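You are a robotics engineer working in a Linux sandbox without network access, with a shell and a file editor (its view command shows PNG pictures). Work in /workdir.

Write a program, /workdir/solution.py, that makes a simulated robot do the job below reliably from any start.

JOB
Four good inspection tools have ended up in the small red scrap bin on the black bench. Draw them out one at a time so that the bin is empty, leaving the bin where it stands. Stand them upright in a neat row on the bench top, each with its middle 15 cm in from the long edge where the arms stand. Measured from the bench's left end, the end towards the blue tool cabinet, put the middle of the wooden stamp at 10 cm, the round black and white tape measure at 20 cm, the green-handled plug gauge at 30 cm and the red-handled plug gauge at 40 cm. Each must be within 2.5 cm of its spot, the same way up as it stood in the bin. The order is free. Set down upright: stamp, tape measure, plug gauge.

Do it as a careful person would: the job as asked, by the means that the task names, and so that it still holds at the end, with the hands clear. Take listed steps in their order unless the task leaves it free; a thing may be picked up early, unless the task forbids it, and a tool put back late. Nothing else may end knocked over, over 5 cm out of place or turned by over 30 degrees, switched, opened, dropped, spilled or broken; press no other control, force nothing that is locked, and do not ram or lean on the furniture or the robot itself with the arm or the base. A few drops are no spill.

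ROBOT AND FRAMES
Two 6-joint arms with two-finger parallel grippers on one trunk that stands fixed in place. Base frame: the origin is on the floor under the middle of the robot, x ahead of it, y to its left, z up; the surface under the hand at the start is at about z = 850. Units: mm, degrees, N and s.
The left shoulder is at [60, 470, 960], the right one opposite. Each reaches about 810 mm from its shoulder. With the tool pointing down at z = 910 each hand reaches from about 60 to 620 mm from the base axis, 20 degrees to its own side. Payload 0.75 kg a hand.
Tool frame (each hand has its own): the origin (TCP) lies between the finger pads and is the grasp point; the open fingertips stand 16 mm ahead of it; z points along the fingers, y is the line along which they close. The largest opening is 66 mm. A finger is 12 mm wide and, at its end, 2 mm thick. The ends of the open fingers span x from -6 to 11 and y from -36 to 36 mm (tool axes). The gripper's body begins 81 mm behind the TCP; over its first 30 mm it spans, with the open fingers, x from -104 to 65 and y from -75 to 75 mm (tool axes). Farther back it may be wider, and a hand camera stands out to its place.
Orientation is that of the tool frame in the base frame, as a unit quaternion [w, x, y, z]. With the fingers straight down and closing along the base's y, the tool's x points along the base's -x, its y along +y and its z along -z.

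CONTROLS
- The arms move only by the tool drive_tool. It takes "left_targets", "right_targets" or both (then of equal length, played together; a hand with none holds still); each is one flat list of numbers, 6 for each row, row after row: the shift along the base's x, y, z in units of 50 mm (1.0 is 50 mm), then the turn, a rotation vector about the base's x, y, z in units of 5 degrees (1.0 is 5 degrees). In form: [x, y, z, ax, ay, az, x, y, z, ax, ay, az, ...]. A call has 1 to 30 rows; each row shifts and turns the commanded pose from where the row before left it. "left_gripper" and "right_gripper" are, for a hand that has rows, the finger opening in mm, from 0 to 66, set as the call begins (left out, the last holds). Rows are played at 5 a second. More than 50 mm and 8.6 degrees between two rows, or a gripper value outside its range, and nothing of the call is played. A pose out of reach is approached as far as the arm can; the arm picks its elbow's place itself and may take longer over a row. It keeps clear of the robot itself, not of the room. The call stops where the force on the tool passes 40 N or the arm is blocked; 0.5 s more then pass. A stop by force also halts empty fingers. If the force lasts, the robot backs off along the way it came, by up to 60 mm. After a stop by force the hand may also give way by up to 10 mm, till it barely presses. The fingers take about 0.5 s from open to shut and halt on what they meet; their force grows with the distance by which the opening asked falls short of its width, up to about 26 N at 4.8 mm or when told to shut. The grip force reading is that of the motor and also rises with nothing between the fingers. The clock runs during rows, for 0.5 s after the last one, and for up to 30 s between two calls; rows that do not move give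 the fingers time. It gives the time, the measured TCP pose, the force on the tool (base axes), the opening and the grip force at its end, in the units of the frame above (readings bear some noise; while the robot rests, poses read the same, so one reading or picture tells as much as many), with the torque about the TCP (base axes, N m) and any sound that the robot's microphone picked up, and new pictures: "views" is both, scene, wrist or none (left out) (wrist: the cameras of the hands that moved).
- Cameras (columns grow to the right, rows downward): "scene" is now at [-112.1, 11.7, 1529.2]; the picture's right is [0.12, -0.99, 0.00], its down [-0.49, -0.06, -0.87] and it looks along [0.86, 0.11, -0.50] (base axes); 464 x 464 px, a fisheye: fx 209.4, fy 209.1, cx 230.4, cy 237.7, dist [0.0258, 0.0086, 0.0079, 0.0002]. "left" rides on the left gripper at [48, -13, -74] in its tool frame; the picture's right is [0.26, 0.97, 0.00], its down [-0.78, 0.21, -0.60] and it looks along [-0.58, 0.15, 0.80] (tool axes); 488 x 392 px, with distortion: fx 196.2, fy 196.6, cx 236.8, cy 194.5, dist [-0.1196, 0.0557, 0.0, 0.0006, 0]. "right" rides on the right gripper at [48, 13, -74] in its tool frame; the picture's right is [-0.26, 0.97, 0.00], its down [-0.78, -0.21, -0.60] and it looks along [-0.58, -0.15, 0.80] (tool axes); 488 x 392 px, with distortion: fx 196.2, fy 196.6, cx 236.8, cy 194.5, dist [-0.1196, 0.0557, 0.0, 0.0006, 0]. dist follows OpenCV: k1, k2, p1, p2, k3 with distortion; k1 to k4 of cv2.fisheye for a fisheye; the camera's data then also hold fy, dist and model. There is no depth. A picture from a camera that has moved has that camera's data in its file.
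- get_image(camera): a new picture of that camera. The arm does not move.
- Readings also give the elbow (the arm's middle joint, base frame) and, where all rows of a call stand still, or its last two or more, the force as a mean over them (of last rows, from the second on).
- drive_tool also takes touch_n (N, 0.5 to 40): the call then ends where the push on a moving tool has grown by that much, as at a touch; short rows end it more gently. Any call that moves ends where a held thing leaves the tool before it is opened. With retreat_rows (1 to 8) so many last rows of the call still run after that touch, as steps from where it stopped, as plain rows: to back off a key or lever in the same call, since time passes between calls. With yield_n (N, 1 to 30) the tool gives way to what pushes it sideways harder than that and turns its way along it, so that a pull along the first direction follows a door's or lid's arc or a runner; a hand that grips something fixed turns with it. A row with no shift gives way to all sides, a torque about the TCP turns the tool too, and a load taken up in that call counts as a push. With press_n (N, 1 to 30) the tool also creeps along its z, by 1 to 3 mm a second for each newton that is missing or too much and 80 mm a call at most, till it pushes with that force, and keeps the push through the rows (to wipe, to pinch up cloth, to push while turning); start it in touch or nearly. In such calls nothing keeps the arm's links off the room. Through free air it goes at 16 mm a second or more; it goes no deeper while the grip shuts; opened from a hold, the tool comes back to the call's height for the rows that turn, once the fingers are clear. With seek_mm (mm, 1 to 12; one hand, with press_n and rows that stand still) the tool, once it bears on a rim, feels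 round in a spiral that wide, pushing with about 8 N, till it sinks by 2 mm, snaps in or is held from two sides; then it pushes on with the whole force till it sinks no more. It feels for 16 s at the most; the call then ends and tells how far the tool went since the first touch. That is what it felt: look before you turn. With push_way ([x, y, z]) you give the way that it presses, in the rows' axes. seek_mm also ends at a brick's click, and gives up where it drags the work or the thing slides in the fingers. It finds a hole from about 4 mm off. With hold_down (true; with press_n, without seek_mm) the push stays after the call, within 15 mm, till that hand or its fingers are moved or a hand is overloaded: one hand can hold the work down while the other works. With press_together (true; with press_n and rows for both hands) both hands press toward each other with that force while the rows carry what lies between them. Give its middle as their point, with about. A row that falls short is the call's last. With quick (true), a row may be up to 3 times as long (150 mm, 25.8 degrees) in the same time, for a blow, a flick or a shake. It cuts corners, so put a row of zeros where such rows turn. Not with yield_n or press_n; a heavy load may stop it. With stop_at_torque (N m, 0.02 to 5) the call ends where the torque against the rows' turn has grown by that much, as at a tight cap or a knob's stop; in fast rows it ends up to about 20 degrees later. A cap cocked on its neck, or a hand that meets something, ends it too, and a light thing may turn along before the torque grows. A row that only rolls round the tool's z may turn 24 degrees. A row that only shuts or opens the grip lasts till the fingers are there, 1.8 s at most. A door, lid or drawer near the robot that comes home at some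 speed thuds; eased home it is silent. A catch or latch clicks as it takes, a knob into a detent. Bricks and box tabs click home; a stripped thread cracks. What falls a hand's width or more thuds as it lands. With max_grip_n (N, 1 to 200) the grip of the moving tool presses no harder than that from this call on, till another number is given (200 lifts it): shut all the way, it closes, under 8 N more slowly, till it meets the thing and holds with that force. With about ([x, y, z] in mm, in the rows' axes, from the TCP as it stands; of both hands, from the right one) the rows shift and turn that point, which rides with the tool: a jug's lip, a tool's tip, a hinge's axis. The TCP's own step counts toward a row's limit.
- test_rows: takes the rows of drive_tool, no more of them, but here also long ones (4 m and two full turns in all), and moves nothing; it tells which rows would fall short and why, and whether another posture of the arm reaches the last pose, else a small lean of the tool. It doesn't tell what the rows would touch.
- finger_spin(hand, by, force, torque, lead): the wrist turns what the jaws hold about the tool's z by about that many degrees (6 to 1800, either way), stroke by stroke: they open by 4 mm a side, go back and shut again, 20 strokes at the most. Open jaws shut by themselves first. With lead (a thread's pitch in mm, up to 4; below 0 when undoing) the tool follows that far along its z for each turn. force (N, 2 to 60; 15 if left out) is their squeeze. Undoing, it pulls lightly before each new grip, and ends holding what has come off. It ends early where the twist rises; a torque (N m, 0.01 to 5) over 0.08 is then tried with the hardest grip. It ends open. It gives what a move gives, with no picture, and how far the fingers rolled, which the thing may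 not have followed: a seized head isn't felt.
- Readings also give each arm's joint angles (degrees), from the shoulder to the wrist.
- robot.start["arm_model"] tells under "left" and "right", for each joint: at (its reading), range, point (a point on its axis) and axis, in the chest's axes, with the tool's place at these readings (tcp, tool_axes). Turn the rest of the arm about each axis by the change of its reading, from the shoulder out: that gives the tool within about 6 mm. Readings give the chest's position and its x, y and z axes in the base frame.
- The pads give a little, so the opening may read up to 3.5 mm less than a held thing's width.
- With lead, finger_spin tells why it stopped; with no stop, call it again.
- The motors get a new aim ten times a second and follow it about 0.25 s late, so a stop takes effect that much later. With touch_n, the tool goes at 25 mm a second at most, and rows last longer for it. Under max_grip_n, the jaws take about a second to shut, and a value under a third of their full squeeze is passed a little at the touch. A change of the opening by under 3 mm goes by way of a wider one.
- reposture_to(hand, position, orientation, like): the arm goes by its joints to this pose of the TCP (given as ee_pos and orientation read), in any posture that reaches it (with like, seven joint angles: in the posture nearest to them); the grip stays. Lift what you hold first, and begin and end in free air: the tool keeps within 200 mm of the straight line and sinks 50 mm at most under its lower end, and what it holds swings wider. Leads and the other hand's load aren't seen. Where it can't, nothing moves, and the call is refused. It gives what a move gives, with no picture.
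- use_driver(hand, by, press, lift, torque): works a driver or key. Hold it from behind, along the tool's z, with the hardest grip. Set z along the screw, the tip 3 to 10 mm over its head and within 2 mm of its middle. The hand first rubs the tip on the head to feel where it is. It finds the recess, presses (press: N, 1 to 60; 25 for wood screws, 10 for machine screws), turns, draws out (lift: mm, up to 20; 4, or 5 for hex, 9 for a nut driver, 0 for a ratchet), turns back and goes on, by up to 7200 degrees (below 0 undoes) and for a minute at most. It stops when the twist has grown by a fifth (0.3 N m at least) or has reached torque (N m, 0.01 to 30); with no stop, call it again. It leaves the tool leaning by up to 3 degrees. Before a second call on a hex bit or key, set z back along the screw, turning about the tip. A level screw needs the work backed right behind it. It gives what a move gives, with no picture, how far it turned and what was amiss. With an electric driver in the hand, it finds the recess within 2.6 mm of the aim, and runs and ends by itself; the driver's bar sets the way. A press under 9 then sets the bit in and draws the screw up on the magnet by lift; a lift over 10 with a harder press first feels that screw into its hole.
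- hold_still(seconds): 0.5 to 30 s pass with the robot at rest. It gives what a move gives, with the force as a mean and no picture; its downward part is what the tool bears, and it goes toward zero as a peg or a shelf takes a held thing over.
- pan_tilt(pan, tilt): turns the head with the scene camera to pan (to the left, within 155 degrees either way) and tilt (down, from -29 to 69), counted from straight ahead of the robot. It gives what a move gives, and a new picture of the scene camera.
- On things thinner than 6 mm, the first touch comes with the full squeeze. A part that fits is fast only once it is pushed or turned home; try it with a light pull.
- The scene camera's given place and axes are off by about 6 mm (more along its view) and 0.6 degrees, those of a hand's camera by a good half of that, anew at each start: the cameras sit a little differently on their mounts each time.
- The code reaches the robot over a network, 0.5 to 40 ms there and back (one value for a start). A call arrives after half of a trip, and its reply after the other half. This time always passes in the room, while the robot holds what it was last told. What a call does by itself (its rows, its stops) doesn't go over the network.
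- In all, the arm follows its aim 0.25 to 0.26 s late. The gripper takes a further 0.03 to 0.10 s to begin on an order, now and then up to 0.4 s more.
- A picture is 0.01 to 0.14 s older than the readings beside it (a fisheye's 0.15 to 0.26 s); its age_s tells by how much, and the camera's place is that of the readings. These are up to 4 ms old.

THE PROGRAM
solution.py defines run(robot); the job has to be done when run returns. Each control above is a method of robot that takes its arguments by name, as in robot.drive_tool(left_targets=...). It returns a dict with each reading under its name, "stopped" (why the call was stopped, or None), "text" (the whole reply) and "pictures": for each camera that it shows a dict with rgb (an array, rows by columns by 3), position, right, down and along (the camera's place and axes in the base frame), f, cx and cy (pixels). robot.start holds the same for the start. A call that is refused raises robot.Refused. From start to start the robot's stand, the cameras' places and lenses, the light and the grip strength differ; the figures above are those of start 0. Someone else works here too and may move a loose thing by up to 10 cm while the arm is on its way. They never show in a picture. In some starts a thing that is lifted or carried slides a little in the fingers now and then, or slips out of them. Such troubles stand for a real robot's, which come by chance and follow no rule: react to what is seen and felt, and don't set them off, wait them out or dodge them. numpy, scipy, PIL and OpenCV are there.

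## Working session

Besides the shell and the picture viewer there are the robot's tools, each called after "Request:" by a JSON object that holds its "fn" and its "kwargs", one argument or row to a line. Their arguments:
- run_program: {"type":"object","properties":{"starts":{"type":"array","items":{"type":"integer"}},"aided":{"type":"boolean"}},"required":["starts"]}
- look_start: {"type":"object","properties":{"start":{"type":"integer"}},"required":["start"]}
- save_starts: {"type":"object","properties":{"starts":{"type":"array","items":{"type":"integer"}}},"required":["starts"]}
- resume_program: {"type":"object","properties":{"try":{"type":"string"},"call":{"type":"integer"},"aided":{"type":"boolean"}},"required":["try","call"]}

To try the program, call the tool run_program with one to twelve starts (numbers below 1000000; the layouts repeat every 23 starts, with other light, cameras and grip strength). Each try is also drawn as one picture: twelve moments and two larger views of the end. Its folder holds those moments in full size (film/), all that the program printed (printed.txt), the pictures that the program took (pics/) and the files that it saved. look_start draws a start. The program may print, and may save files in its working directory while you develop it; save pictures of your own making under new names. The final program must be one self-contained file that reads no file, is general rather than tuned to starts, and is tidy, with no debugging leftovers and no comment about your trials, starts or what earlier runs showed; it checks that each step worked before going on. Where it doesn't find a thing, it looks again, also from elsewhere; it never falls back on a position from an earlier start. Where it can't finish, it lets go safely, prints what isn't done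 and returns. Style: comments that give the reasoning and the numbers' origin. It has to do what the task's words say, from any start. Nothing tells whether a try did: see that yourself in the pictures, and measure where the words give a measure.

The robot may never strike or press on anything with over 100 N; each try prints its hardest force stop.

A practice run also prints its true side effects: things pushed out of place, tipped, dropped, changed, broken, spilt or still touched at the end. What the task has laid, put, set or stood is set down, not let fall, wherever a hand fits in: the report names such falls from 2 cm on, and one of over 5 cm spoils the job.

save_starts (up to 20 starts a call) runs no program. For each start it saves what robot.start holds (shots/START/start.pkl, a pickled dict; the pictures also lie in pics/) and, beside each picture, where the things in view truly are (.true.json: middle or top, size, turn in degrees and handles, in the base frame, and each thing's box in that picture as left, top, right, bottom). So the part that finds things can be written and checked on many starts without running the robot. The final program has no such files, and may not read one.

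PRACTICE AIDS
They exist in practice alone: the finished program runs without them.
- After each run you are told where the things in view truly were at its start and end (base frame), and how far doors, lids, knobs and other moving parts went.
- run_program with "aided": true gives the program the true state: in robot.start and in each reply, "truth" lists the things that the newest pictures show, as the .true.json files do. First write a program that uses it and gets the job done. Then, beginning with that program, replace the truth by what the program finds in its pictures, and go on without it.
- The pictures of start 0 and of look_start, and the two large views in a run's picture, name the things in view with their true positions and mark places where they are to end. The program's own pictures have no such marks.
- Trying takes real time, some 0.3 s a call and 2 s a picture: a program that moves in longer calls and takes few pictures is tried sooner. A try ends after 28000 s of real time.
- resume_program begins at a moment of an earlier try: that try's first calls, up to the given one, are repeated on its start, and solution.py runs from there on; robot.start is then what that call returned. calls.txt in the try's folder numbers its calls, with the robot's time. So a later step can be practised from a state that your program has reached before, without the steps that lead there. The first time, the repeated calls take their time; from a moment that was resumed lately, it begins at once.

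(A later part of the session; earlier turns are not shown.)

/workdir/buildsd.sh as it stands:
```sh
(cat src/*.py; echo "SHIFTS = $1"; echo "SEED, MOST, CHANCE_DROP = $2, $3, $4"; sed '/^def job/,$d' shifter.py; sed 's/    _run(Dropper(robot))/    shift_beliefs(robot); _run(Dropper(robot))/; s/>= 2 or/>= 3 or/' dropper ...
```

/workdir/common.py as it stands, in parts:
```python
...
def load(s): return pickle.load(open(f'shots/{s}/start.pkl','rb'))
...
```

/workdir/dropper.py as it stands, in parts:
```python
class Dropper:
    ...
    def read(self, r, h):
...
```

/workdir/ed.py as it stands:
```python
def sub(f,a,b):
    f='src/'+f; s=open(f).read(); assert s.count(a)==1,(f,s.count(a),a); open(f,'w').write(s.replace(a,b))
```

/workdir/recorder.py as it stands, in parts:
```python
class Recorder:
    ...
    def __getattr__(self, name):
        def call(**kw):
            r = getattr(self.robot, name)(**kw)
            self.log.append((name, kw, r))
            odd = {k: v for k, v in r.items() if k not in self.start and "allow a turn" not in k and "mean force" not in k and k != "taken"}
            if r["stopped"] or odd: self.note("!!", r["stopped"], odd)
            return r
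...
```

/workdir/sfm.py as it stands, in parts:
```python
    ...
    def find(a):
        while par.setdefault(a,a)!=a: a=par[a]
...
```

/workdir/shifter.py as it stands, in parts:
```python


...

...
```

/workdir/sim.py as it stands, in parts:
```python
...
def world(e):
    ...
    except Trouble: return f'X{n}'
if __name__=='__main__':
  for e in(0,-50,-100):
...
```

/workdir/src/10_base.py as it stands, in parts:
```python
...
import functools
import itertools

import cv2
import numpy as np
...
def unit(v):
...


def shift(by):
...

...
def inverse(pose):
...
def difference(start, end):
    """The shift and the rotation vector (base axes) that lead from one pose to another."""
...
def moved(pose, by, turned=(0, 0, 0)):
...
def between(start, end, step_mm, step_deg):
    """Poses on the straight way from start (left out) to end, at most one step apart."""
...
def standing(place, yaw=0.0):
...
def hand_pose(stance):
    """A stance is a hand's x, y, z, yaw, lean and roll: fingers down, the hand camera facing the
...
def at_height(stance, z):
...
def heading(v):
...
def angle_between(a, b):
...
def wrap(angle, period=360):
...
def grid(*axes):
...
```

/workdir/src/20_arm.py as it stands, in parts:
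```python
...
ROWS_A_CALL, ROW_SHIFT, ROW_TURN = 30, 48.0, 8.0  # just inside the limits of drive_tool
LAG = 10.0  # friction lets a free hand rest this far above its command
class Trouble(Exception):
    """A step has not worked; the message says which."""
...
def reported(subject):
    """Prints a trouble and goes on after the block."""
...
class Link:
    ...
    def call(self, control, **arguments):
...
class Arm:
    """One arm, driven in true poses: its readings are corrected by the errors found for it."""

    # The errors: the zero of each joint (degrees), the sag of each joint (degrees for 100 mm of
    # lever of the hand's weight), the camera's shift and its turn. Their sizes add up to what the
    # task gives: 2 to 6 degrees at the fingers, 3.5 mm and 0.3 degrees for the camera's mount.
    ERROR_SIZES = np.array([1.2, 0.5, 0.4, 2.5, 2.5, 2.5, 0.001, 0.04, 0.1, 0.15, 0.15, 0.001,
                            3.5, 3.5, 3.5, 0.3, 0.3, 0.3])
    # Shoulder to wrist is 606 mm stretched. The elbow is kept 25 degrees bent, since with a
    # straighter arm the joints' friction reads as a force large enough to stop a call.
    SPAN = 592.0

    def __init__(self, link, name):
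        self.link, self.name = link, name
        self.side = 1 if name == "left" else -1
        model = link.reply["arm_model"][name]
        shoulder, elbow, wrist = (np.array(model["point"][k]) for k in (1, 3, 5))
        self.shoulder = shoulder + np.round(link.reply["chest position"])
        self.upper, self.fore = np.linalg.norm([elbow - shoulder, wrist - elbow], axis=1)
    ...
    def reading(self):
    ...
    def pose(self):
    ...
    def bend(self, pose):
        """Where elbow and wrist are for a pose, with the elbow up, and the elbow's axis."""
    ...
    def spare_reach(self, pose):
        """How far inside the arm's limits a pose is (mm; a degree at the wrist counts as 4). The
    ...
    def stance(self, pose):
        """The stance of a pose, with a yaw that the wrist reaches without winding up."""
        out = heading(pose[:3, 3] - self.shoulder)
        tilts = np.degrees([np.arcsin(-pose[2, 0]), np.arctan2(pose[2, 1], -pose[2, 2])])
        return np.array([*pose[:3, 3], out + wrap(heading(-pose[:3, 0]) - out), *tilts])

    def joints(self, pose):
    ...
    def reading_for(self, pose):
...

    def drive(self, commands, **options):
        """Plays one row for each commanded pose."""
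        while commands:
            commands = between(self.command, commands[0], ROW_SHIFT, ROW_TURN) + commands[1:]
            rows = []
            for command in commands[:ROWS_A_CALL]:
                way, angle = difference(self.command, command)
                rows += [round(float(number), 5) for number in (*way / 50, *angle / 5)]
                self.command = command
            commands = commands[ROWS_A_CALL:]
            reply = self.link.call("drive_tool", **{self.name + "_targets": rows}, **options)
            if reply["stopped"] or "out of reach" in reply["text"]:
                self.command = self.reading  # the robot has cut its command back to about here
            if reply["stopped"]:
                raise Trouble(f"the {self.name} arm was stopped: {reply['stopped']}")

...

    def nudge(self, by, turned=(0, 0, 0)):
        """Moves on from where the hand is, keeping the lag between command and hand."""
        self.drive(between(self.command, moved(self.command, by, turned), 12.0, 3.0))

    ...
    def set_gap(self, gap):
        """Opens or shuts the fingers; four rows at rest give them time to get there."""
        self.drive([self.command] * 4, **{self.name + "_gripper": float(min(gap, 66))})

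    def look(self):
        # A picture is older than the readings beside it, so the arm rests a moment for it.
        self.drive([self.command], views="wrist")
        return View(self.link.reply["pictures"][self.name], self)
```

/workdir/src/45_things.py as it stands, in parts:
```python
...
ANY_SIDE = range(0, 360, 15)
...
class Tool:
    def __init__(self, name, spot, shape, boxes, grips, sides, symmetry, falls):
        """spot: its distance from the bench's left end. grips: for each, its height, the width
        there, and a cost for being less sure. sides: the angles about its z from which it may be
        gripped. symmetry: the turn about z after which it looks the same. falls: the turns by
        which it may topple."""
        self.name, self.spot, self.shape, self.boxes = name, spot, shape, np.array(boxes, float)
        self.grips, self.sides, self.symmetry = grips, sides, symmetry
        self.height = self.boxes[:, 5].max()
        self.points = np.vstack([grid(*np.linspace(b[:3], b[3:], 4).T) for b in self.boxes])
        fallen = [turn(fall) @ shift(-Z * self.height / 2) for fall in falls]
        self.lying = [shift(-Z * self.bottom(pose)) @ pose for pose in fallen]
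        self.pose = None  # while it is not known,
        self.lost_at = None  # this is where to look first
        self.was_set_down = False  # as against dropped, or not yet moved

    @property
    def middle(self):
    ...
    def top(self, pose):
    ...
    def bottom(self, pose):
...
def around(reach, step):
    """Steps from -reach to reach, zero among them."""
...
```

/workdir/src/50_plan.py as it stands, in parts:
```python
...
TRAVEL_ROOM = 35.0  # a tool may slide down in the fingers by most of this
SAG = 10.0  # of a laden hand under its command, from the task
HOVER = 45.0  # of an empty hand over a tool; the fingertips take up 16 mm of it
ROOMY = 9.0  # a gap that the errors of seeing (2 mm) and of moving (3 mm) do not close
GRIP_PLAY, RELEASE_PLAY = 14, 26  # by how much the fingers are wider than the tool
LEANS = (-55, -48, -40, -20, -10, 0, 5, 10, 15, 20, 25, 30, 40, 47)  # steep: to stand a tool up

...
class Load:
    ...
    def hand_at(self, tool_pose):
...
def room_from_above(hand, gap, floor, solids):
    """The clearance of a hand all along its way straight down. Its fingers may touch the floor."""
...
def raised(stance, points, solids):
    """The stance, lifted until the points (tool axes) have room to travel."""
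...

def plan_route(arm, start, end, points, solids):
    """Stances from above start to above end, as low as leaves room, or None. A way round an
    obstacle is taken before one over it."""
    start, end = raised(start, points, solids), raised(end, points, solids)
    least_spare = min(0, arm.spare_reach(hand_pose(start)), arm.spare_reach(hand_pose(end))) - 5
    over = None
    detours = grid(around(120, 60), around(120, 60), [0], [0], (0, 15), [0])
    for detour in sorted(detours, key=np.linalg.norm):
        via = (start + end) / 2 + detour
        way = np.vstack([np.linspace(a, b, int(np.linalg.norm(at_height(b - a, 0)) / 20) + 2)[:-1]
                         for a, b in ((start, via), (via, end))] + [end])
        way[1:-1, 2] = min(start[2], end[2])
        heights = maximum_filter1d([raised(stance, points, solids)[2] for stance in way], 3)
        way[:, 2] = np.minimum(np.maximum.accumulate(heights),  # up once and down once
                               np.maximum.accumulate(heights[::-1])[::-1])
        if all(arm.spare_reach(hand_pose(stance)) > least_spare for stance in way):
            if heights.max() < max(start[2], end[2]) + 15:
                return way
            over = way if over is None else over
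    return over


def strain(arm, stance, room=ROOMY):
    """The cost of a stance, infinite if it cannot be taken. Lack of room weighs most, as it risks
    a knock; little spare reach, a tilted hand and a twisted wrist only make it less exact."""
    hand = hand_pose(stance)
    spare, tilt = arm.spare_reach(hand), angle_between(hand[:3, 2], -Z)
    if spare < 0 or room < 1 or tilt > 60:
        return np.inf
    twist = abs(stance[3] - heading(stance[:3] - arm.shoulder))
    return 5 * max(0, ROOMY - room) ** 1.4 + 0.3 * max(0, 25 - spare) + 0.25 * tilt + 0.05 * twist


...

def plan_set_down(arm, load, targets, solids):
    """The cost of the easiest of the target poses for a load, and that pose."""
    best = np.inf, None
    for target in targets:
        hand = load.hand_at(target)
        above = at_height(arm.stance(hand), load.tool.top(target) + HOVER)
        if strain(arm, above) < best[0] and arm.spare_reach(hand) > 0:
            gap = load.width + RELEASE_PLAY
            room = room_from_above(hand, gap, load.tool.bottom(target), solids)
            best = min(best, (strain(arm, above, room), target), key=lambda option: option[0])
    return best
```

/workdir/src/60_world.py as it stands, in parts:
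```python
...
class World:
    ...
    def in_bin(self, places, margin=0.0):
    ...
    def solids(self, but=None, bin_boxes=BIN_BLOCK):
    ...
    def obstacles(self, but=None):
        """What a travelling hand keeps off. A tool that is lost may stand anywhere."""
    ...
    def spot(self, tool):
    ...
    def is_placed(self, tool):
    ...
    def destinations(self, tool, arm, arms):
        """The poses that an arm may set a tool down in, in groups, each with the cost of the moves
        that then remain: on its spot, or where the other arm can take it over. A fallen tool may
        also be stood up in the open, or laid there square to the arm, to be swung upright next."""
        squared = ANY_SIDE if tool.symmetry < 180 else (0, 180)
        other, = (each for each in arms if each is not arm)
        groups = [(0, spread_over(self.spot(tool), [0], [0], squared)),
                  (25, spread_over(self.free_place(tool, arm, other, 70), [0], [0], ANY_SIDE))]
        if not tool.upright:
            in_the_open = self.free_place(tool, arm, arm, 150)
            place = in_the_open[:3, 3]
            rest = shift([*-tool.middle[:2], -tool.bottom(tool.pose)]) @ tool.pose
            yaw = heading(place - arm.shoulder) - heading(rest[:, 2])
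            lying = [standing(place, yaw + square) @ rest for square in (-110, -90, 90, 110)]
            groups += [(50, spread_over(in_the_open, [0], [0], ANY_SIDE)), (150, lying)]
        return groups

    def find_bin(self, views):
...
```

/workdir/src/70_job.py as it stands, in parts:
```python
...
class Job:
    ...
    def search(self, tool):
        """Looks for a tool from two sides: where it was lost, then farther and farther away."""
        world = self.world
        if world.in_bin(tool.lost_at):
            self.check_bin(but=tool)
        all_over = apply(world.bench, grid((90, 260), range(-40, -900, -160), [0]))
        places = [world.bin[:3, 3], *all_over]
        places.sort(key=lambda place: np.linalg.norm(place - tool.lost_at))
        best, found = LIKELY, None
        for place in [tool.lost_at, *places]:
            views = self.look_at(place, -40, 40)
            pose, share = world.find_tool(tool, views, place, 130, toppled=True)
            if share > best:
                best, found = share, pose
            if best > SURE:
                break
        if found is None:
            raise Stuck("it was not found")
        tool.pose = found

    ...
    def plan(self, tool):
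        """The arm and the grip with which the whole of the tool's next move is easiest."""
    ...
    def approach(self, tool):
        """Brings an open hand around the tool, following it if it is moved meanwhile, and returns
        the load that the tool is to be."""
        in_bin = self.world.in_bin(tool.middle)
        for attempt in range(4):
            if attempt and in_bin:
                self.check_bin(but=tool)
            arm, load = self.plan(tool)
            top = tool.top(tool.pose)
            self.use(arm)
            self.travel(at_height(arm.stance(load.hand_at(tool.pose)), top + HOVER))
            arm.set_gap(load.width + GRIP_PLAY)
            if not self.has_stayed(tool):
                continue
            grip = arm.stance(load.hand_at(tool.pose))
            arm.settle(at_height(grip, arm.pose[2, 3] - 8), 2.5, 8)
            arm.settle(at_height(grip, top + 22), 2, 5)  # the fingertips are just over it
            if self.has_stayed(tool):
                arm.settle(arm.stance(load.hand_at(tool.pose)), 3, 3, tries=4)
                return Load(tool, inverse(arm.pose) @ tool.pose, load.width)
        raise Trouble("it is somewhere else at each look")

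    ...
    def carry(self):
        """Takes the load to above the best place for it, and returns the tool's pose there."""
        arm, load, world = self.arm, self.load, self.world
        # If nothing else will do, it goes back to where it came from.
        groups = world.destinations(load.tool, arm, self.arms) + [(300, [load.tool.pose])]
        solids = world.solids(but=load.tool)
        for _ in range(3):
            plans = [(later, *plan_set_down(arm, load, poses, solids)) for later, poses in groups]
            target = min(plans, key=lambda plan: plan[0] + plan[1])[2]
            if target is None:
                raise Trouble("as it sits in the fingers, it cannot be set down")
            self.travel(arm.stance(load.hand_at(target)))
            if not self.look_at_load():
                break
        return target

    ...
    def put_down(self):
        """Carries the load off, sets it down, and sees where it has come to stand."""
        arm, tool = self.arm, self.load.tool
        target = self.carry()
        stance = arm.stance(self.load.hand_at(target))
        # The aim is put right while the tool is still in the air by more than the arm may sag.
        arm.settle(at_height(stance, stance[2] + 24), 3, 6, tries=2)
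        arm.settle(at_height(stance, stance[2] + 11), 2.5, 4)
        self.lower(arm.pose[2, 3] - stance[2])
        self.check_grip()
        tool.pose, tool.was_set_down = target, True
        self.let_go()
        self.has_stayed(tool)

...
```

```bash
cd /workdir && grep -v '!! None' runs/015_start38/notes.txt | grep -E "green|SHIFT|DROP" | head -42 | cut -c1-135; grep -E "red p" runs/015_start39/notes.txt | sed -n 2,12p | cut -c1-135
```

```text
45 found green 130 [ 389.2 -148.2  854.1] 15 0 0.5
45 SHIFT stamp [-10.1  12.9   0. ]
93 found green 130 [ 389.  -148.   854.1] 23 0 0.49
102 DROP [242.3, -167.9, 926.3]
153 found green 130 [ 388.9 -147.9  854.1] 5 0 0.41
216 plan green right 47 [ 388.9 -147.9  942.1   20.1   30.     0. ] 7 [353.1  93.3 938.1  59.2  30.    0. ]
220 found green 18 [ 388.6 -146.5  854.1] 2 0 0.63
224 found green 18 [ 389.8 -146.9  854.1] -11 0 0.6
229 held green [-2.3  0.3 -3.8] [-1.6  3.4  5.3] 0.58
230 PRINT green plug gauge: the right arm was stopped: stopped in row 16 (right hand): the held thing left the tool; the commanded pose
240 found green 130 [235.1  33.4 850.1] -7 0 0.15
247 found green 130 [301.8 -80.4 868.4] 8 95 0.56
247 plan green right 353 [198.5 -86.4 873.7  10.1   8.7 -30.3] 1 [ 370.  -360.4  873.7  -76.4    8.7  -30.3]
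251 found green 18 [304.1 -79.1 868.4] 10 95 0.49
254 found green 18 [298.2 -76.6 868.4] 11 95 0.48
254 plan green right 315 [195.3 -87.6 873.7  12.8   8.7 -30.3] 4 [ 370.  -360.4  873.7  -76.4    8.7  -30.3]
259 found green 18 [313.4 -78.2 868.4] 10 95 0.46
259 PRINT green plug gauge: no hand can get at it
358 found green 18 [ 205.1 -102.2  850.1] 17 0 0.16
358 found green 110 [201.   10.  850.1] -6 0 0.09
367 found green 130 [302.3 -83.4 868.4] 7 95 0.33
373 found green 130 [201.5 -32.  850.1] 5 0 0.11
379 found green 130 [199.1 -96.2 854.1] 18 0 0.0
386 found green 130 [301.6 -80.5 868.4] 8 95 0.56
386 plan green right 351 [198.3 -87.1 873.7  10.4   8.7 -30.3] 2 [ 370.  -360.4  873.7  -76.4    8.7  -30.3]
390 found green 18 [304.4 -81.7 868.4] 9 95 0.48
395 found green 18 [298.9 -77.7 868.4] 10 95 0.3
395 found green 110 [300.7 -79.9 868.4] 9 95 0.33
395 plan green right 322 [195.9 -88.  873.7  12.5   8.7 -30.3] 3 [ 370.  -360.4  873.7  -76.4    8.7  -30.3]
400 found green 18 [304.1 -81.5 868.4] 8 95 0.5
400 PRINT green plug gauge: no hand can get at it
411 found green 18 [300.2 -79.2 868.4] 10 95 0.21
411 found green 110 [ 158.4 -108.4  868.4] -166 95 0.23
414 PRINT green plug gauge: no hand can get at it
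153 found red p 130 [ 435.5 -197.2  856. ] 4 0 0.6
245 plan red p right 15 [ 435.5 -197.2  928.   -41.5   20.    -0. ] 9 [398.9  -0.5 924.   45.   20.   -0. ]
249 found red p 18 [ 435.1 -197.   856. ] 10 0 0.46
252 found red p 18 [ 435.2 -196.9  856. ] 8 0 0.46
255 PRINT red plug gauge: the right arm was stopped: stopped in row 14 (right hand): the held thing left the tool; the commanded pose i
308 found red p 130 [ 431.2 -200.2  856. ] 3 0 0.41
314 found red p 130 [ 431.5 -199.9  856. ] 9 0 0.57
314 plan red p right 15 [ 431.5 -199.9  928.   -50.8   20.     0. ] 11 [398.9  -0.5 924.   45.   20.    0. ]
317 found red p 18 [ 431.4 -199.6  856. ] -2 0 0.46
321 found red p 18 [ 431.  -199.5  856. ] 18 0 0.48
326 held red p [-0.1 -3.2 -3. ] [-0.2 -0.2 -4.4] 0.53
```

```bash
cd /workdir && python - <<'EOF'
from ed import sub
s=open('src/20_arm.py').read()
a=s.index('    def drive('); b=s.index('    def nudge(')
s=s[:a]+'''    def within_reach(self, command):
        """A command, drawn in towards the shoulder if it would stretch the arm. Its height, which
        is what keeps a load off the things below, stays."""
        out = self.bend(command)[1] - self.shoulder
        reach = np.sqrt((self.SPAN + 8) ** 2 - out[2] ** 2)  # a command runs ahead of the hand
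        out[2] = 0
        return shift(unit(out) * min(0, reach - np.linalg.norm(out))) @ command

    def play(self, commands, **options):
        """One call with a row for each commanded pose; returns how many of them were played."""
        rows = []
        for before, command in zip([self.command, *commands], commands):
            way, angle = difference(before, command)
            rows += [round(float(number), 5) for number in (*way / 50, *angle / 5)]
        reply = self.link.call("drive_tool", **{self.name + "_targets": rows}, **options)
        short = re.search(r"out of reach.*?row (\\d+)", reply["text"])  # such a row ends the call
        # After a stop or a short row, the robot cuts its command back to about where the hand is.
        self.command = self.reading if short or reply["stopped"] else commands[-1]
        if reply["stopped"]:
            raise Trouble(f"the {self.name} arm was stopped: {reply['stopped']}")
        return int(short[1]) if short else len(commands)

    def drive(self, commands):
        """Goes through commanded poses, in as many calls as that takes."""
        commands = [self.within_reach(command) for command in commands]
        while commands:
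            lead_in = between(self.command, commands[0], ROW_SHIFT, ROW_TURN)[:-1]
            played = self.play((lead_in + commands)[:ROWS_A_CALL])
            commands = commands[max(1, played - len(lead_in)):]

    def follow(self, stances, step):
        """Goes through true stances in straight lines, step mm a row at most."""
        commands = [self.command]
        for stance in stances:
            commands += between(commands[-1], self.reading_for(hand_pose(stance)), step, ROW_TURN)
        self.drive(commands[1:])
        if np.linalg.norm((self.reading - commands[-1])[:3, 3]) > 5 * LAG:
            raise Trouble(f"the {self.name} hand has not arrived")
        # After a stop the command is known only roughly; here, in free air, the hand bounds it.
        self.command[2, 3] = max(self.command[2, 3], self.reading[2, 3] - LAG)

'''+s[b:]
open('src/20_arm.py','w').write(s)
sub('20_arm.py','self.drive([self.command] * 4,','self.play([self.command] * 4,')
sub('20_arm.py','self.drive([self.command], views','self.play([self.command], views')
sub('20_arm.py','''        tilts = np.degrees([np.arcsin(-pose[2, 0]), np.arctan2(pose[2, 1], -pose[2, 2])])
        return np.array([*pose[:3, 3], out + wrap(heading(-pose[:3, 0]) - out), *tilts])
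''','''        yaw = out + wrap(heading(-pose[:3, 0]) - out)
        lean, roll = angle_between(pose[:3, 0], Z) - 90, heading([-pose[2, 2], pose[2, 1]])
        return np.array([*pose[:3, 3], yaw, lean, roll])
''')
sub('20_arm.py','''    # Shoulder to wrist is 606 mm stretched. The elbow is kept 25 degrees bent, since with a
    # straighter arm the joints' friction reads as a force large enough to stop a call.
''','''    # Shoulder to wrist is 606 mm at most. Plans keep short of that, since in a stretched arm the
    # joints' friction reads as a force large enough to stop a call.
''')
sub('10_base.py','import itertools\n','import itertools\nimport re\n')
sub('70_job.py','''        if world.in_bin(tool.lost_at):
''','''        if world.in_bin(tool.lost_at, margin=-150):  # near enough for the hand to meet the bin
''')
EOF
python - <<'EOF'
import pickle,re,glob
for d in glob.glob('/workdir/runs/01[2-5]_start*'):
    for n,kw,r in pickle.load(open(d+'/log.pkl','rb')):
        if 'out of reach' in r['text']:
            m=re.search(r"out of reach.*?row (\d+)", r["text"]); t=r['text']; k=t.find('can: ')
            print(m and m[1], re.sub(r'[\d.]+','N',t[k:k+70].split('\n')[0]))
EOF
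```

```text
26 can: row N (row N: joint N at its end (N is at the shoulder); short 
7 can: row N (row N: the arm is stretched; short by N mm and N degr
2 can: row N (row N: the arm is stretched; short by N mm and N degr
1 can: row N (row N: the arm is stretched; short by N mm and N degre
1 can: row N (row N: the arm is stretched; short by N mm and N degre
1 can: row N (row N: the arm is stretched; short by N mm and N degr
30 can: row N (row N: the arm is stretched; short by N mm and N deg
```

```bash
cd /workdir && python - <<'EOF'
import pickle,numpy as np
L=pickle.load(open('runs/015_start38/log.pkl','rb')); last={}
for i,(n,kw,r) in enumerate(L):
    for t in r.get('truth',[]):
        if t['name'] in('scrap tray','green plug gauge') and r['pictures'] and last.get(t['name'])!=t['centre']:
            last[t['name']]=t['centre']; print(i,t['name'],t['centre'],t['tilt'])
print(np.round(np.cumsum(np.reshape(L[230][1]['right_targets'],(-1,6))[:,:3]*50,0)+L[229][2]['right_ee_pos']).astype(int).tolist())
EOF
python t36.py 015_start38 225-231 | cut -c1-130; python drops.py 014; grep -B8 -A3 "^280 " runs/015_start23/notes.txt | cut -c1-150
```

```text
0 green plug gauge [390.0, -140.0, 911.0] 0
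0 scrap tray [330.0, -170.0, 912.0] 0
229 green plug gauge [390.0, -139.0, 1068.0] 2
237 green plug gauge [247.0, -85.0, 863.0] 95
259 scrap tray [330.0, -171.0, 912.0] 0
395 scrap tray [332.0, -172.0, 912.0] 0
[[383, -127, 1098], [383, -117, 1094], [380, -100, 1095], [377, -83, 1095], [374, -67, 1095], [371, -50, 1095], [369, -33, 1092], [369, -30, 1075], [368, -28, 1057], [368, -25, 1040], [368, -23, 1022], [368, -20, 1005], [368, -18, 987], [367, -9, 981], [365, -1, 975], [363, 16, 971], [360, 33, 972], [357, 50, 972], [354, 67, 972], [351, 84, 973], [348, 102, 973]]
225 r 4 [  0.9  -1.3 -47.5] at [ 384.  -142.   945.7] lag [-4.7  0.9  6.5] F [-0.4  1.2  6.9] 30.5 
226 r 4 [0. 0. 0.] at [ 385.  -142.1  945.5] lag [-3.7  0.8  6.3] F [1.3 1.5 8.9] 15.1 
227 r 14 [  0.    0.  156.3] at [ 387.8 -139.3 1078.6] lag [ -0.9   3.6 -16.9] F [  0.7   1.4 -11.8] 15.1 
228 r 2 [-5.3  1.2 22.4] at [ 384.1 -137.7 1100.9] lag [  0.7   4.  -17. ] F [  1.3   3.  -10.3] 15.1 
229 r 1 [0. 0. 0.] at [ 384.  -137.6 1101.8] lag [  0.6   4.1 -16.1] F [  2.1   1.4 -10.5] 15.1 
230 r 21 [ -35.6  239.2 -128.7] at [364.2 -13.3 994.9] lag [  16.4 -110.8    5.7] F [ 6.1 10.4 -1.2] 0.0 stopped in row 16 (right 
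231 r 4 [0. 0. 0.] at [364.2 -13.6 994.9] lag [ 0.  -0.3  0. ] F [ 5.4 10.3  1.1] 0.0 
start32 0 261 tape  REAL [ 415 -174  992] -> ([409, -181, 887], 1) | 0 0.43 | ok
start39 -50 146 green REAL [ 467   -2 1007] -> ([473, -33, 907], 0) | 0 0.55 | ok
250 held red p [ 2.7 -1.7  2.2] [-1.6 -2.1 -1.3] 0.36
252 held red p [-3.   0.9  2.4] [ -2.2   4.5 -12.2] 0.51
261 down red p -2.8 5.6 15.2
266 found red p 18 [453.1  -0.5 851.1] 2 0 0.61
266 plan tape  right 49 [ 420.2 -171.8  888.1   88.5  -10.     0. ] 8 [357.9 -22.4 884.1 119.8 -10.    0. ]
269 found tape  18 [ 419.7 -172.8  855.1] 0 0 0.46
273 found tape  18 [ 419.4 -173.   855.1] 0 0 0.44
279 held tape  [-1.   0.9 -0.2] [ 1.3 -0.1 -0.3] 0.23
280 !! None {'right hand out of reach, approached as far as the arm can': 'row 26 (row 26: joint 5 at its end (1 is at the shoulder); short by 3.0 mm 
281 held tape  [-2.   0.8 -1. ] [1.2 0.7 0.8] 0.24
291 down tape  -0.4 5.8 31.5
296 found tape  18 [356.6 -22.1 851.1] 30 0 0.48
```

```bash
cd /workdir && cat > t44.py <<'EOF'
from sim import *
def spans(J,t):
    W=J.world
    while not W.is_placed(t):
        arm,load=J.plan(t)
        tg=min([(l,*plan_set_down(arm,load,g,W.solids(t))) for l,g in W.destinations(t,arm,J.arms)],key=lambda p:p[0]+p[1])[2]
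        R=plan_route(arm,arm.stance(load.hand_at(t.pose)),arm.stance(load.hand_at(tg)),load.points,W.obstacles(t))
        sp=[round(arm.spare_reach(hand_pose(s))) for s in R]
        print('     spare',min(sp),sp[0],sp[-1],'n',len(R),'end z',round(R[-1,2]))
        if min(sp)<-5: print(np.c_[R,sp])
        t.pose=tg; t.was_set_down=True
if __name__=='__main__':
  for e in map(int,sys.argv[1:]):
    J,W=world(e)
    for t in W.tools: spans(J,t)
EOF
python t44.py 0
```

```text
plan stamp right 32 [ 355. -170.  906.    0.    0.    0.] 12 [355. -20. 902.  90.   0.   0.]
     spare -3 74 18 n 11 end z 961
plan stamp left 10 [355. -20. 902. -60.  15.   0.] 30 [450. 300. 902.  30.  15.   0.]
     spare 45 45 160 n 19 end z 937
plan green right 57 [ 490. -140.  942.   60.   25.    0.] 9 [355. -20. 938.  15.  25.   0.]
     spare 28 28 72 n 11 end z 984
plan green left 10 [355. -20. 922. -60.  15.   0.] 43 [450. 100. 922. -45.  15.   0.]
     spare 38 38 70 n 9 end z 957
plan red p right 32 [ 490. -200.  934.  -45.   25.    0.] 14 [450.   0. 930.  45.  25.   0.]
     spare -2 7 31 n 13 end z 973
plan tape  right 47 [ 420. -170.  887.   90.  -10.   -0.] 8 [355. -20. 883. 120. -10.  -0.]
     spare -22 26 -22 n 12 end z 1026
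[[ 420.  -170.  1044.2   90.   -10.    -0.    26. ]
 [ 415.9 -153.1 1045.3   91.9   -8.1   -0.    22. ]
 [ 411.9 -136.3 1046.4   93.8   -6.2   -0.    17. ]
 [ 407.8 -119.4 1047.4   95.6   -4.4   -0.    12. ]
 [ 403.8 -102.5 1048.4   97.5   -2.5   -0.     7. ]
 [ 399.7  -85.6 1049.4   99.4   -0.6   -0.     2. ]
 [ 395.6  -68.8 1049.4  101.2    1.2   -0.    -3. ]
 [ 391.6  -51.9 1049.4  103.1    3.1   -0.    -9. ]
 [ 387.5  -35.  1048.3  105.     5.    -0.   -14. ]
 [ 376.7  -30.  1037.7  110.     0.    -0.   -17. ]
 [ 365.8  -25.  1035.1  115.    -5.    -0.   -22. ]
 [ 355.   -20.  1026.   120.   -10.    -0.   -22. ]]
plan tape  left 14 [355. -20. 883. -60.  15.   0.] 15 [450. 200. 883. -90.  15.   0.]
     spare 14 14 113 n 15 end z 940
```

```bash
cd /workdir && python - <<'EOF'
from ed import sub
sub('50_plan.py','''    least_spare = min(0, arm.spare_reach(hand_pose(start)), arm.spare_reach(hand_pose(end))) - 5
''','''    least_spare = min(0, arm.spare_reach(hand_pose(start))) - 8
''')
sub('50_plan.py','''LEANS = (-55, -48, -40, -20, -10, 0, 5, 10, 15, 20, 25, 30, 40, 47)  # steep: to stand a tool up''',
'''LEANS = (-55, -48, -40, -20, *range(-10, 31, 5), 40, 47)  # the steep ones are to stand a tool up''')
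EOF
cat > t33.py <<'EOF'
from t44 import *
import multiprocessing as mp, io, contextlib
def one(a):
    e,dx,dy=a
    J,W=world(e)
    for o in [W.bench,W.bin]+[t.pose for t in W.tools]: o[:2,3]+=[dx,dy]
    s=io.StringIO()
    with contextlib.redirect_stdout(s):
        for t in W.tools:
            with reported(t.name): spans(J,t)
    return f'{a}\n'+s.getvalue().replace('\n     spare',' spare')
if __name__=='__main__':
    with mp.Pool(2) as p:
        for o in p.map(one,[(0,7,-6),(0,7,6),(0,-6,0),(-50,6,4),(-50,-6,-6),(-100,0,0)]): print(o)
EOF
python t33.py | grep -E "right|^\(|:" | sed 's/  */ /g'
```

```text
Still running in the background as job /tmp/bash_jobs.1000/e26508853f4c (pid 5947).
```

```bash
sleep 60; cat /tmp/bash_jobs.1000/e26508853f4c/stdout /tmp/bash_jobs.1000/e26508853f4c/stderr; ps aux | grep t33 | head
```

```text
agent     5979  0.0  0.0   4320  2656 ?        S    07:18   0:00 grep t33
```

```bash
kill -- -$(cat /tmp/bash_jobs.1000/e26508853f4c/pid); cd /workdir && python - <<'EOF'
from ed import sub
s=open('src/50_plan.py').read()
a=s.index('def plan_route('); b=s.index('def strain(')
s=s[:a]+'''def overreach(arm, stances):
    return max(0, -min(arm.spare_reach(hand_pose(stance)) for stance in stances))


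def plan_route(arm, start, end, points, solids):
    """Stances from above start to above end, as low as leaves room, or None. A way round an
    obstacle is taken before one over it. Where a way is a little out of reach, the arm will cut
    it short, which may use up half of the room."""
    start, end = raised(start, points, solids), raised(end, points, solids)
    detours = grid(around(120, 60), around(120, 60), [0], [0], (0, 15), [0])
    least, best = np.inf, None
    for detour in sorted(detours, key=np.linalg.norm):
        via = (start + end) / 2 + detour
        way = np.vstack([np.linspace(a, b, int(np.linalg.norm(at_height(b - a, 0)) / 20) + 2)[:-1]
                         for a, b in ((start, via), (via, end))] + [end])
        way[1:-1, 2] = min(start[2], end[2])
        heights = maximum_filter1d([raised(stance, points, solids)[2] for stance in way], 3)
        way[:, 2] = np.minimum(np.maximum.accumulate(heights),  # up once and down once
                               np.maximum.accumulate(heights[::-1])[::-1])
        climb = heights.max() - max(start[2], end[2])
        beyond = overreach(arm, way) - overreach(arm, [start, end])
        if climb < 15 and beyond < 5:
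            return way
        if beyond < TRAVEL_ROOM / 2 and climb + 10 * beyond < least:
            least, best = climb + 10 * beyond, way
    return best


'''+s[b:]
a=s.index('def plan_set_down(')
s=s[:a]+'''def plan_set_down(arm, load, targets, solids):
    """The cost of the easiest of the target poses for a load, and that pose."""
    tool, gap = load.tool, load.width + RELEASE_PLAY
    least, best = np.inf, None
    for target in targets:
        hand = load.hand_at(target)
        stance = arm.stance(hand)
        drawn_off = at_height(stance, tool.top(target) + JUST_OVER)
        if strain(arm, drawn_off) < least and arm.spare_reach(hand) > 0:
            cost = strain(arm, drawn_off, room_from_above(hand, gap, tool.bottom(target), solids))
            if cost < least:
                cost += 3 * overreach(arm, [raised(stance, load.points, solids)])
            if cost < least:
                least, best = cost, target
    return least, best


'''
open('src/50_plan.py','w').write(s)
sub('50_plan.py','''HOVER = 45.0  # of an empty hand over a tool; the fingertips take up 16 mm of it
''','''HOVER, JUST_OVER = 45.0, 22.0  # heights of an empty hand over a tool; its fingertips take up 16 mm
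''')
sub('70_job.py','''top + 22), 2, 5)  # the fingertips are just over it''','''top + JUST_OVER), 2, 5)''')
EOF
time timeout 500 python t33.py | grep -E "right|^\(|:" | sed 's/  */ /g'
```

```text
real	8m20.014s
user	0m0.611s
sys	0m0.145s
```

```bash
pkill -f t33.py; cd /workdir && cat > t45.py <<'EOF'
from t33 import *
import faulthandler; faulthandler.dump_traceback_later(100,exit=True)
e,dx,dy=map(int,sys.argv[1:])
J,W=world(e)
for o in [W.bench,W.bin]+[t.pose for t in W.tools]: o[:2,3]+=[dx,dy]
for t in W.tools:
    t0=time.time()
    with reported(t.name): spans(J,t)
    print(round(time.time()-t0),flush=True)
EOF
python t45.py 0 7 -6 > a1.txt 2>&1 & python t45.py 0 7 6 > a2.txt 2>&1; wait; tail -n 14 a1.txt a2.txt | cut -c1-140
```

```text
==> a1.txt <==
10
plan green right 57 [ 497. -146.  942.   60.   25.    0.] 9 [362. -26. 938.  15.  25.   0.]
     spare 26 26 74 n 11 end z 984
plan green left 10 [362. -26. 922. -60.  20.   0.] 49 [457.  94. 922. -45.  20.   0.]
     spare 47 47 79 n 9 end z 957
14
plan red p right 25 [ 497. -206.  926.  -45.   20.   -0.] 11 [457.  -6. 922.  45.  20.  -0.]
     spare 5 5 14 n 13 end z 970
8
plan tape  right 40 [ 427. -176.  887.   90.   -5.    0.] 8 [362. -26. 883.  90.  -5.   0.]
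     spare 0 34 0 n 17 end z 977
plan tape  left 13 [362. -26. 883. -90.  15.   0.] 12 [457. 194. 883. -90.  15.   0.]
     spare 33 33 112 n 16 end z 918
6

==> a2.txt <==
11
plan green right 58 [ 497. -134.  942.   60.   25.    0.] 9 [362. -14. 938.  15.  25.   0.]
     spare 20 20 64 n 11 end z 984
plan green left 9 [362. -14. 922. -60.  15.   0.] 43 [457. 106. 922. -45.  15.   0.]
     spare 40 40 69 n 9 end z 957
15
plan red p right 36 [ 497. -194.  942.  -30.   30.    0.] 10 [457.   6. 938.  30.  30.   0.]
     spare -5 21 33 n 13 end z 973
8
plan tape  right 43 [ 427. -164.  887.   90.   -5.    0.] 8 [362. -14. 883.  90.  -5.   0.]
     spare -3 27 6 n 15 end z 929
plan tape  left 12 [362. -14. 883. -90.  15.   0.] 10 [457. 206. 883. -90.  15.   0.]
     spare 42 42 117 n 16 end z 918
4
```

```bash
cd /workdir && (python t45.py 0 -6 0 > a1.txt 2>&1;  python t45.py -50 6 4 > a2.txt 2>&1) & (cd /workdir; python t45.py -50 -6 -6 > a3.txt 2>&1;  python t45.py -100 0 0 > a4.txt 2>&1); wait; cd /workdir; grep -E "plan|Timeout|File" a[1-4].txt | sed 's/  */ /g' | cut -c1-120
```

```text
a1.txt:plan stamp right 29 [ 349. -170. 906. 0. 0. 0.] 12 [349. -20. 902. 90. 0. 0.]
a1.txt:plan stamp left 10 [349. -20. 902. -60. 10. -0.] 22 [444. 300. 902. 30. 10. -0.]
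a1.txt:plan green right 56 [ 484. -140. 942. 60. 20. -0.] 9 [349. -20. 938. 60. 20. -0.]
a1.txt:plan green left 9 [349. -20. 922. -60. 15. 0.] 43 [444. 100. 922. -45. 15. 0.]
a1.txt:plan red p right 23 [ 484. -200. 926. -45. 20. -0.] 11 [444. -0. 922. 45. 20. -0.]
a1.txt:plan tape right 40 [ 414. -170. 887. 90. -5. 0.] 8 [349. -20. 883. 90. -5. 0.]
a1.txt:plan tape left 12 [349. -20. 883. -90. 10. -0.] 12 [444. 200. 883. -90. 10. -0.]
a2.txt:plan stamp right 29 [ 311. -166. 906. 0. 0. 0.] 12 [331. -16. 902. 90. 0. 0.]
a2.txt:plan stamp left 8 [331. -16. 902. -90. 10. 0.] 35 [406. 304. 902. -0. 10. 0.]
a2.txt:plan green right 53 [ 446. -136. 942. 60. 20. -0.] 9 [331. -16. 938. 60. 20. -0.]
a2.txt:plan green left 8 [331. -16. 922. -60. 15. 0.] 41 [406. 104. 922. -45. 15. 0.]
a2.txt:plan red p right 14 [ 446. -196. 926. -45. 20. -0.] 11 [406. 4. 922. 45. 20. -0.]
a2.txt:plan tape right 36 [ 376. -166. 887. 90. -5. 0.] 8 [311. -16. 883. 90. -5. 0.]
a2.txt:plan tape left 7 [311. -16. 883. -90. 5. 0.] 12 [406. 204. 883. -90. 5. 0.]
a3.txt:plan stamp right 30 [ 299. -176. 906. -0. 0. 0.] 12 [359. -26. 902. 90. 0. 0.]
a3.txt:plan stamp left 10 [359. -26. 902. -60. 15. 0.] 27 [394. 294. 902. 30. 15. 0.]
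a3.txt:plan green right 53 [ 434. -146. 942. 60. 20. -0.] 9 [359. -26. 938. 60. 20. -0.]
a3.txt:plan green left 10 [359. -26. 922. -60. 20. 0.] 46 [394. 94. 922. -45. 20. 0.]
a3.txt:plan red p right 14 [ 434. -206. 926. -45. 20. -0.] 11 [394. -6. 922. 45. 20. -0.]
a3.txt:Timeout (0:01:40)!
a3.txt: File "src/50_plan.py", line 58 in clearance
a3.txt: File "src/50_plan.py", line 75 in raised
a3.txt: File "src/50_plan.py", line 89 in plan_route
a3.txt: File "src/70_job.py", line 169 in plan
a3.txt: File "/workdir/t44.py", line 5 in spans
a3.txt: File "/workdir/t45.py", line 8 in <module>
a4.txt:plan stamp right 29 [ 255. -170. 906. 0. 0. 0.] 12 [315. -20. 902. 90. 0. 0.]
a4.txt:plan stamp left 8 [315. -20. 902. -75. 10. 0.] 34 [350. 300. 902. 15. 10. 0.]
a4.txt:plan green right 53 [ 390. -140. 942. 60. 20. -0.] 9 [315. -20. 938. 60. 20. -0.]
a4.txt:plan green left 7 [315. -20. 922. -60. 10. -0.] 37 [350. 100. 922. -45. 10. -0.]
a4.txt:plan red p right 15 [ 390. -200. 926. -45. 20. -0.] 11 [350. 0. 922. 45. 20. -0.]
a4.txt:plan tape right 35 [ 320. -170. 887. 90. -5. 0.] 8 [255. -20. 883. 60. -5. 0.]
a4.txt:plan tape left 11 [ 255. -20. 883. -120. 5. -0.] 9 [350. 200. 883. -90. 5. -0.]
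```

```bash
cd /workdir && cat > t46.py <<'EOF'
from t33 import *
import off
J,W=world(-50)
for o in [W.bench,W.bin]+[t.pose for t in W.tools]: o[:2,3]+=[-6,-6]
for t in W.tools[:3]: t.pose=W.spot(t); t.was_set_down=True
pr=off.plan_route; n=[0]
def spy(arm,a,b,*r):
    print(arm.name,a,b,flush=True); t0=time.time(); R=pr(arm,a,b,*r); print(R is not None,time.time()-t0,flush=True); n[0]+=1
    if n[0]>4: sys.exit()
    return R
off.plan_route=spy
J.plan(W.tools[3])
EOF
timeout 100 python t46.py
```

```text
right [ 364. -176.  887.   90.   -5.    0.] [299. -26. 883.  60.  -5.   0.]
True 0.027295589447021484
plan tape  right 35 [ 364. -176.  887.   90.   -5.    0.] 8 [299. -26. 883.  60.  -5.   0.]
```

```bash
cd /workdir && sed -i 's/^for t in W.tools\[:3\].*/for t in W.tools[:3]: spans(J,t)/; s/^J.plan(W.tools\[3\])/spans(J,W.tools[3])/' t46.py && timeout 200 python t46.py | tail -n 13
```

```text
True 0.030085325241088867
plan tape  right 35 [ 364. -176.  887.   90.   -5.    0.] 8 [299. -26. 883.  60.  -5.   0.]
     spare 0 73 0 n 11 end z 1040
left [ 299.  -26.  883. -120.   10.   -0.] [394. 194. 883. -90.  10.  -0.]
True 0.16321444511413574
right [299. -26. 883.  60.  -5.   0.] [299. -26. 883.  60.  -5.   0.]
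True 0.028167247772216797
plan tape  right 32 [299. -26. 883.  60.  -5.   0.] 11 [299. -26. 883.  60.  -5.   0.]
     spare 11 11 11 n 3 end z 1017
left [ 299.  -26.  883. -120.   10.   -0.] [394. 194. 883. -90.  10.  -0.]
True 0.1611320972442627
right [299. -26. 883.  60.  -5.   0.] [299. -26. 883.  60.  -5.   0.]
True 0.02788686752319336
```

```bash
cd /workdir && python - <<'EOF'
from ed import sub
sub('60_world.py','other, 70), [0], [0], ANY_SIDE))]','other, 70), [0], [0], tool.sides))]')
sub('60_world.py','''        return groups
''','''        # Each further halt on the way costs more, so that a tool is not passed to and fro.
        return [(cost * (1 + tool.moves) ** 2, poses) for cost, poses in groups]
''')
sub('45_things.py','''        self.was_set_down = False  # as against dropped, or not yet moved
''','''        self.was_set_down = False  # as against dropped, or not yet moved
        self.moves = 0
''')
sub('70_job.py','[(300, [load.tool.pose])]','[(1e6, [load.tool.pose])]')
sub('70_job.py','''        tool.pose, tool.was_set_down = target, True
''','''        tool.pose, tool.was_set_down, tool.moves = target, True, tool.moves + 1
''')
EOF
cat > sweep.py <<'EOF'
from sim import *
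import multiprocessing as mp, off, signal
def one(k):
    g=np.random.default_rng(k); e=(0,0,-50,-100)[k%4]
    J,W=world(e); d=[*g.uniform(-10,10,2),g.uniform(-3,3)]; M=standing(d,g.uniform(-1,1))
    def noisy(p,a,b): return moved(p,[*g.normal(0,a,2),0],Z*g.normal(0,b))
    W.bench=noisy(M@W.bench,2,0.2); W.bin=noisy(M@W.bin,0.8,0.3)
    for t in W.tools: t.pose=noisy(M@t.pose,0.7,1.5 if t.symmetry>5 else 15)
    got=[]; off.note=lambda *a: got.append(a); o=f'{k:3} {e:4} {W.bin[0,3]-430-e:3.0f} {W.bin[1,3]+170:3.0f}'; t0=time.time()
    for t in W.tools:
        try:
            while not W.is_placed(t) and t.moves<4:
                arm,load=J.plan(t)
                tg=min([(l,*plan_set_down(arm,load,q,W.solids(t))) for l,q in W.destinations(t,arm,J.arms)],key=lambda p:p[0]+p[1])[2]
                R=plan_route(arm,arm.stance(load.hand_at(t.pose)),arm.stance(load.hand_at(tg)),load.points,W.obstacles(t))
                a=got[-1]
                o+=f' |{t.name[0]}{a[2][0]} {a[3]:2} h{inverse(load.held)[2,3]:.0f} r{min(a[5],9)} o{overreach(arm,R):.0f}'
                t.pose=noisy(tg,1.5,2); t.was_set_down=True; t.moves+=1
        except Trouble as x: o+=' |FAIL'
    return o+f' {time.time()-t0:.0f}s'
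if __name__=='__main__':
    with mp.Pool(2) as p:
        for o in p.imap_unordered(one,range(int(sys.argv[1]),int(sys.argv[2]))): print(o,flush=True)
EOF
OMP_NUM_THREADS=1 timeout 1500 python sweep.py 0 48 > sweep.txt 2>&1; echo done
```

```text
Still running in the background as job /tmp/bash_jobs.1000/539cccfb89e1 (pid 6126).
```

```bash
cd /workdir && python - <<'EOF'
import re,collections,numpy as np
D=collections.defaultdict(list); seqs=collections.Counter()
for l in open('sweep.txt'):
    P=re.findall(r'\|(\w\w) +(\d+) h(\d+) r(-?\d+) o(\d+)',l); seqs[' '.join(p[0] for p in P)+' FAIL'*('FAIL' in l)]+=1
    for p in P: D[p[0]].append(list(map(int,p[1:])))
    if not P or any(int(p[3])<7 or int(p[4])>9 for p in P): print(l.strip())
print(seqs)
for k,v in D.items(): print(k,np.min(v,0),np.median(v,0),np.max(v,0))
EOF
```

```text
1    0   3  16 |sr 32 h52 r9 o0 |sl  9 h52 r9 o0 |gr 65 h88 r8 o0 |gl  8 h72 r9 o0 |rr 34 h80 r9 o0 |tr 62 h33 r6 o0 |tl  9 h33 r9 o0 40s
41    0  10   9 |sr 32 h52 r9 o0 |sl 10 h52 r9 o0 |gr 61 h88 r9 o0 |gl  8 h72 r9 o0 |rr 31 h80 r9 o0 |tr 52 h33 r6 o0 |tl 12 h33 r9 o0 37s
Counter({'sr sl gr gl rr tr tl': 40, 'sr sl gr rr tr tl': 8})
sr [27 52  9  0] [29. 52.  9.  0.] [32 52  9  4]
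sl [ 7 52  9  0] [10. 52.  9.  0.] [12 52  9  0]
gr [37 80  7  0] [56. 88.  8.  0.] [73 88  9  0]
gl [ 7 72  9  0] [ 9.5 72.   9.   0. ] [10 72  9  0]
rr [14 72  8  0] [19.5 72.   9.   0. ] [35 80  9  1]
tr [31 33  6  0] [39. 33.  9.  0.] [62 45  9  5]
tl [ 6 33  8  0] [12. 33.  9.  0.] [20 39  9  0]
```

```bash
cd /workdir && sed -i 's/and k != "taken"/and k not in ("taken", "stops so far")/' recorder.py && sh buildsd.sh 1 2 1 0.3 && python -c "import solution"
```

```text
(no output)
```

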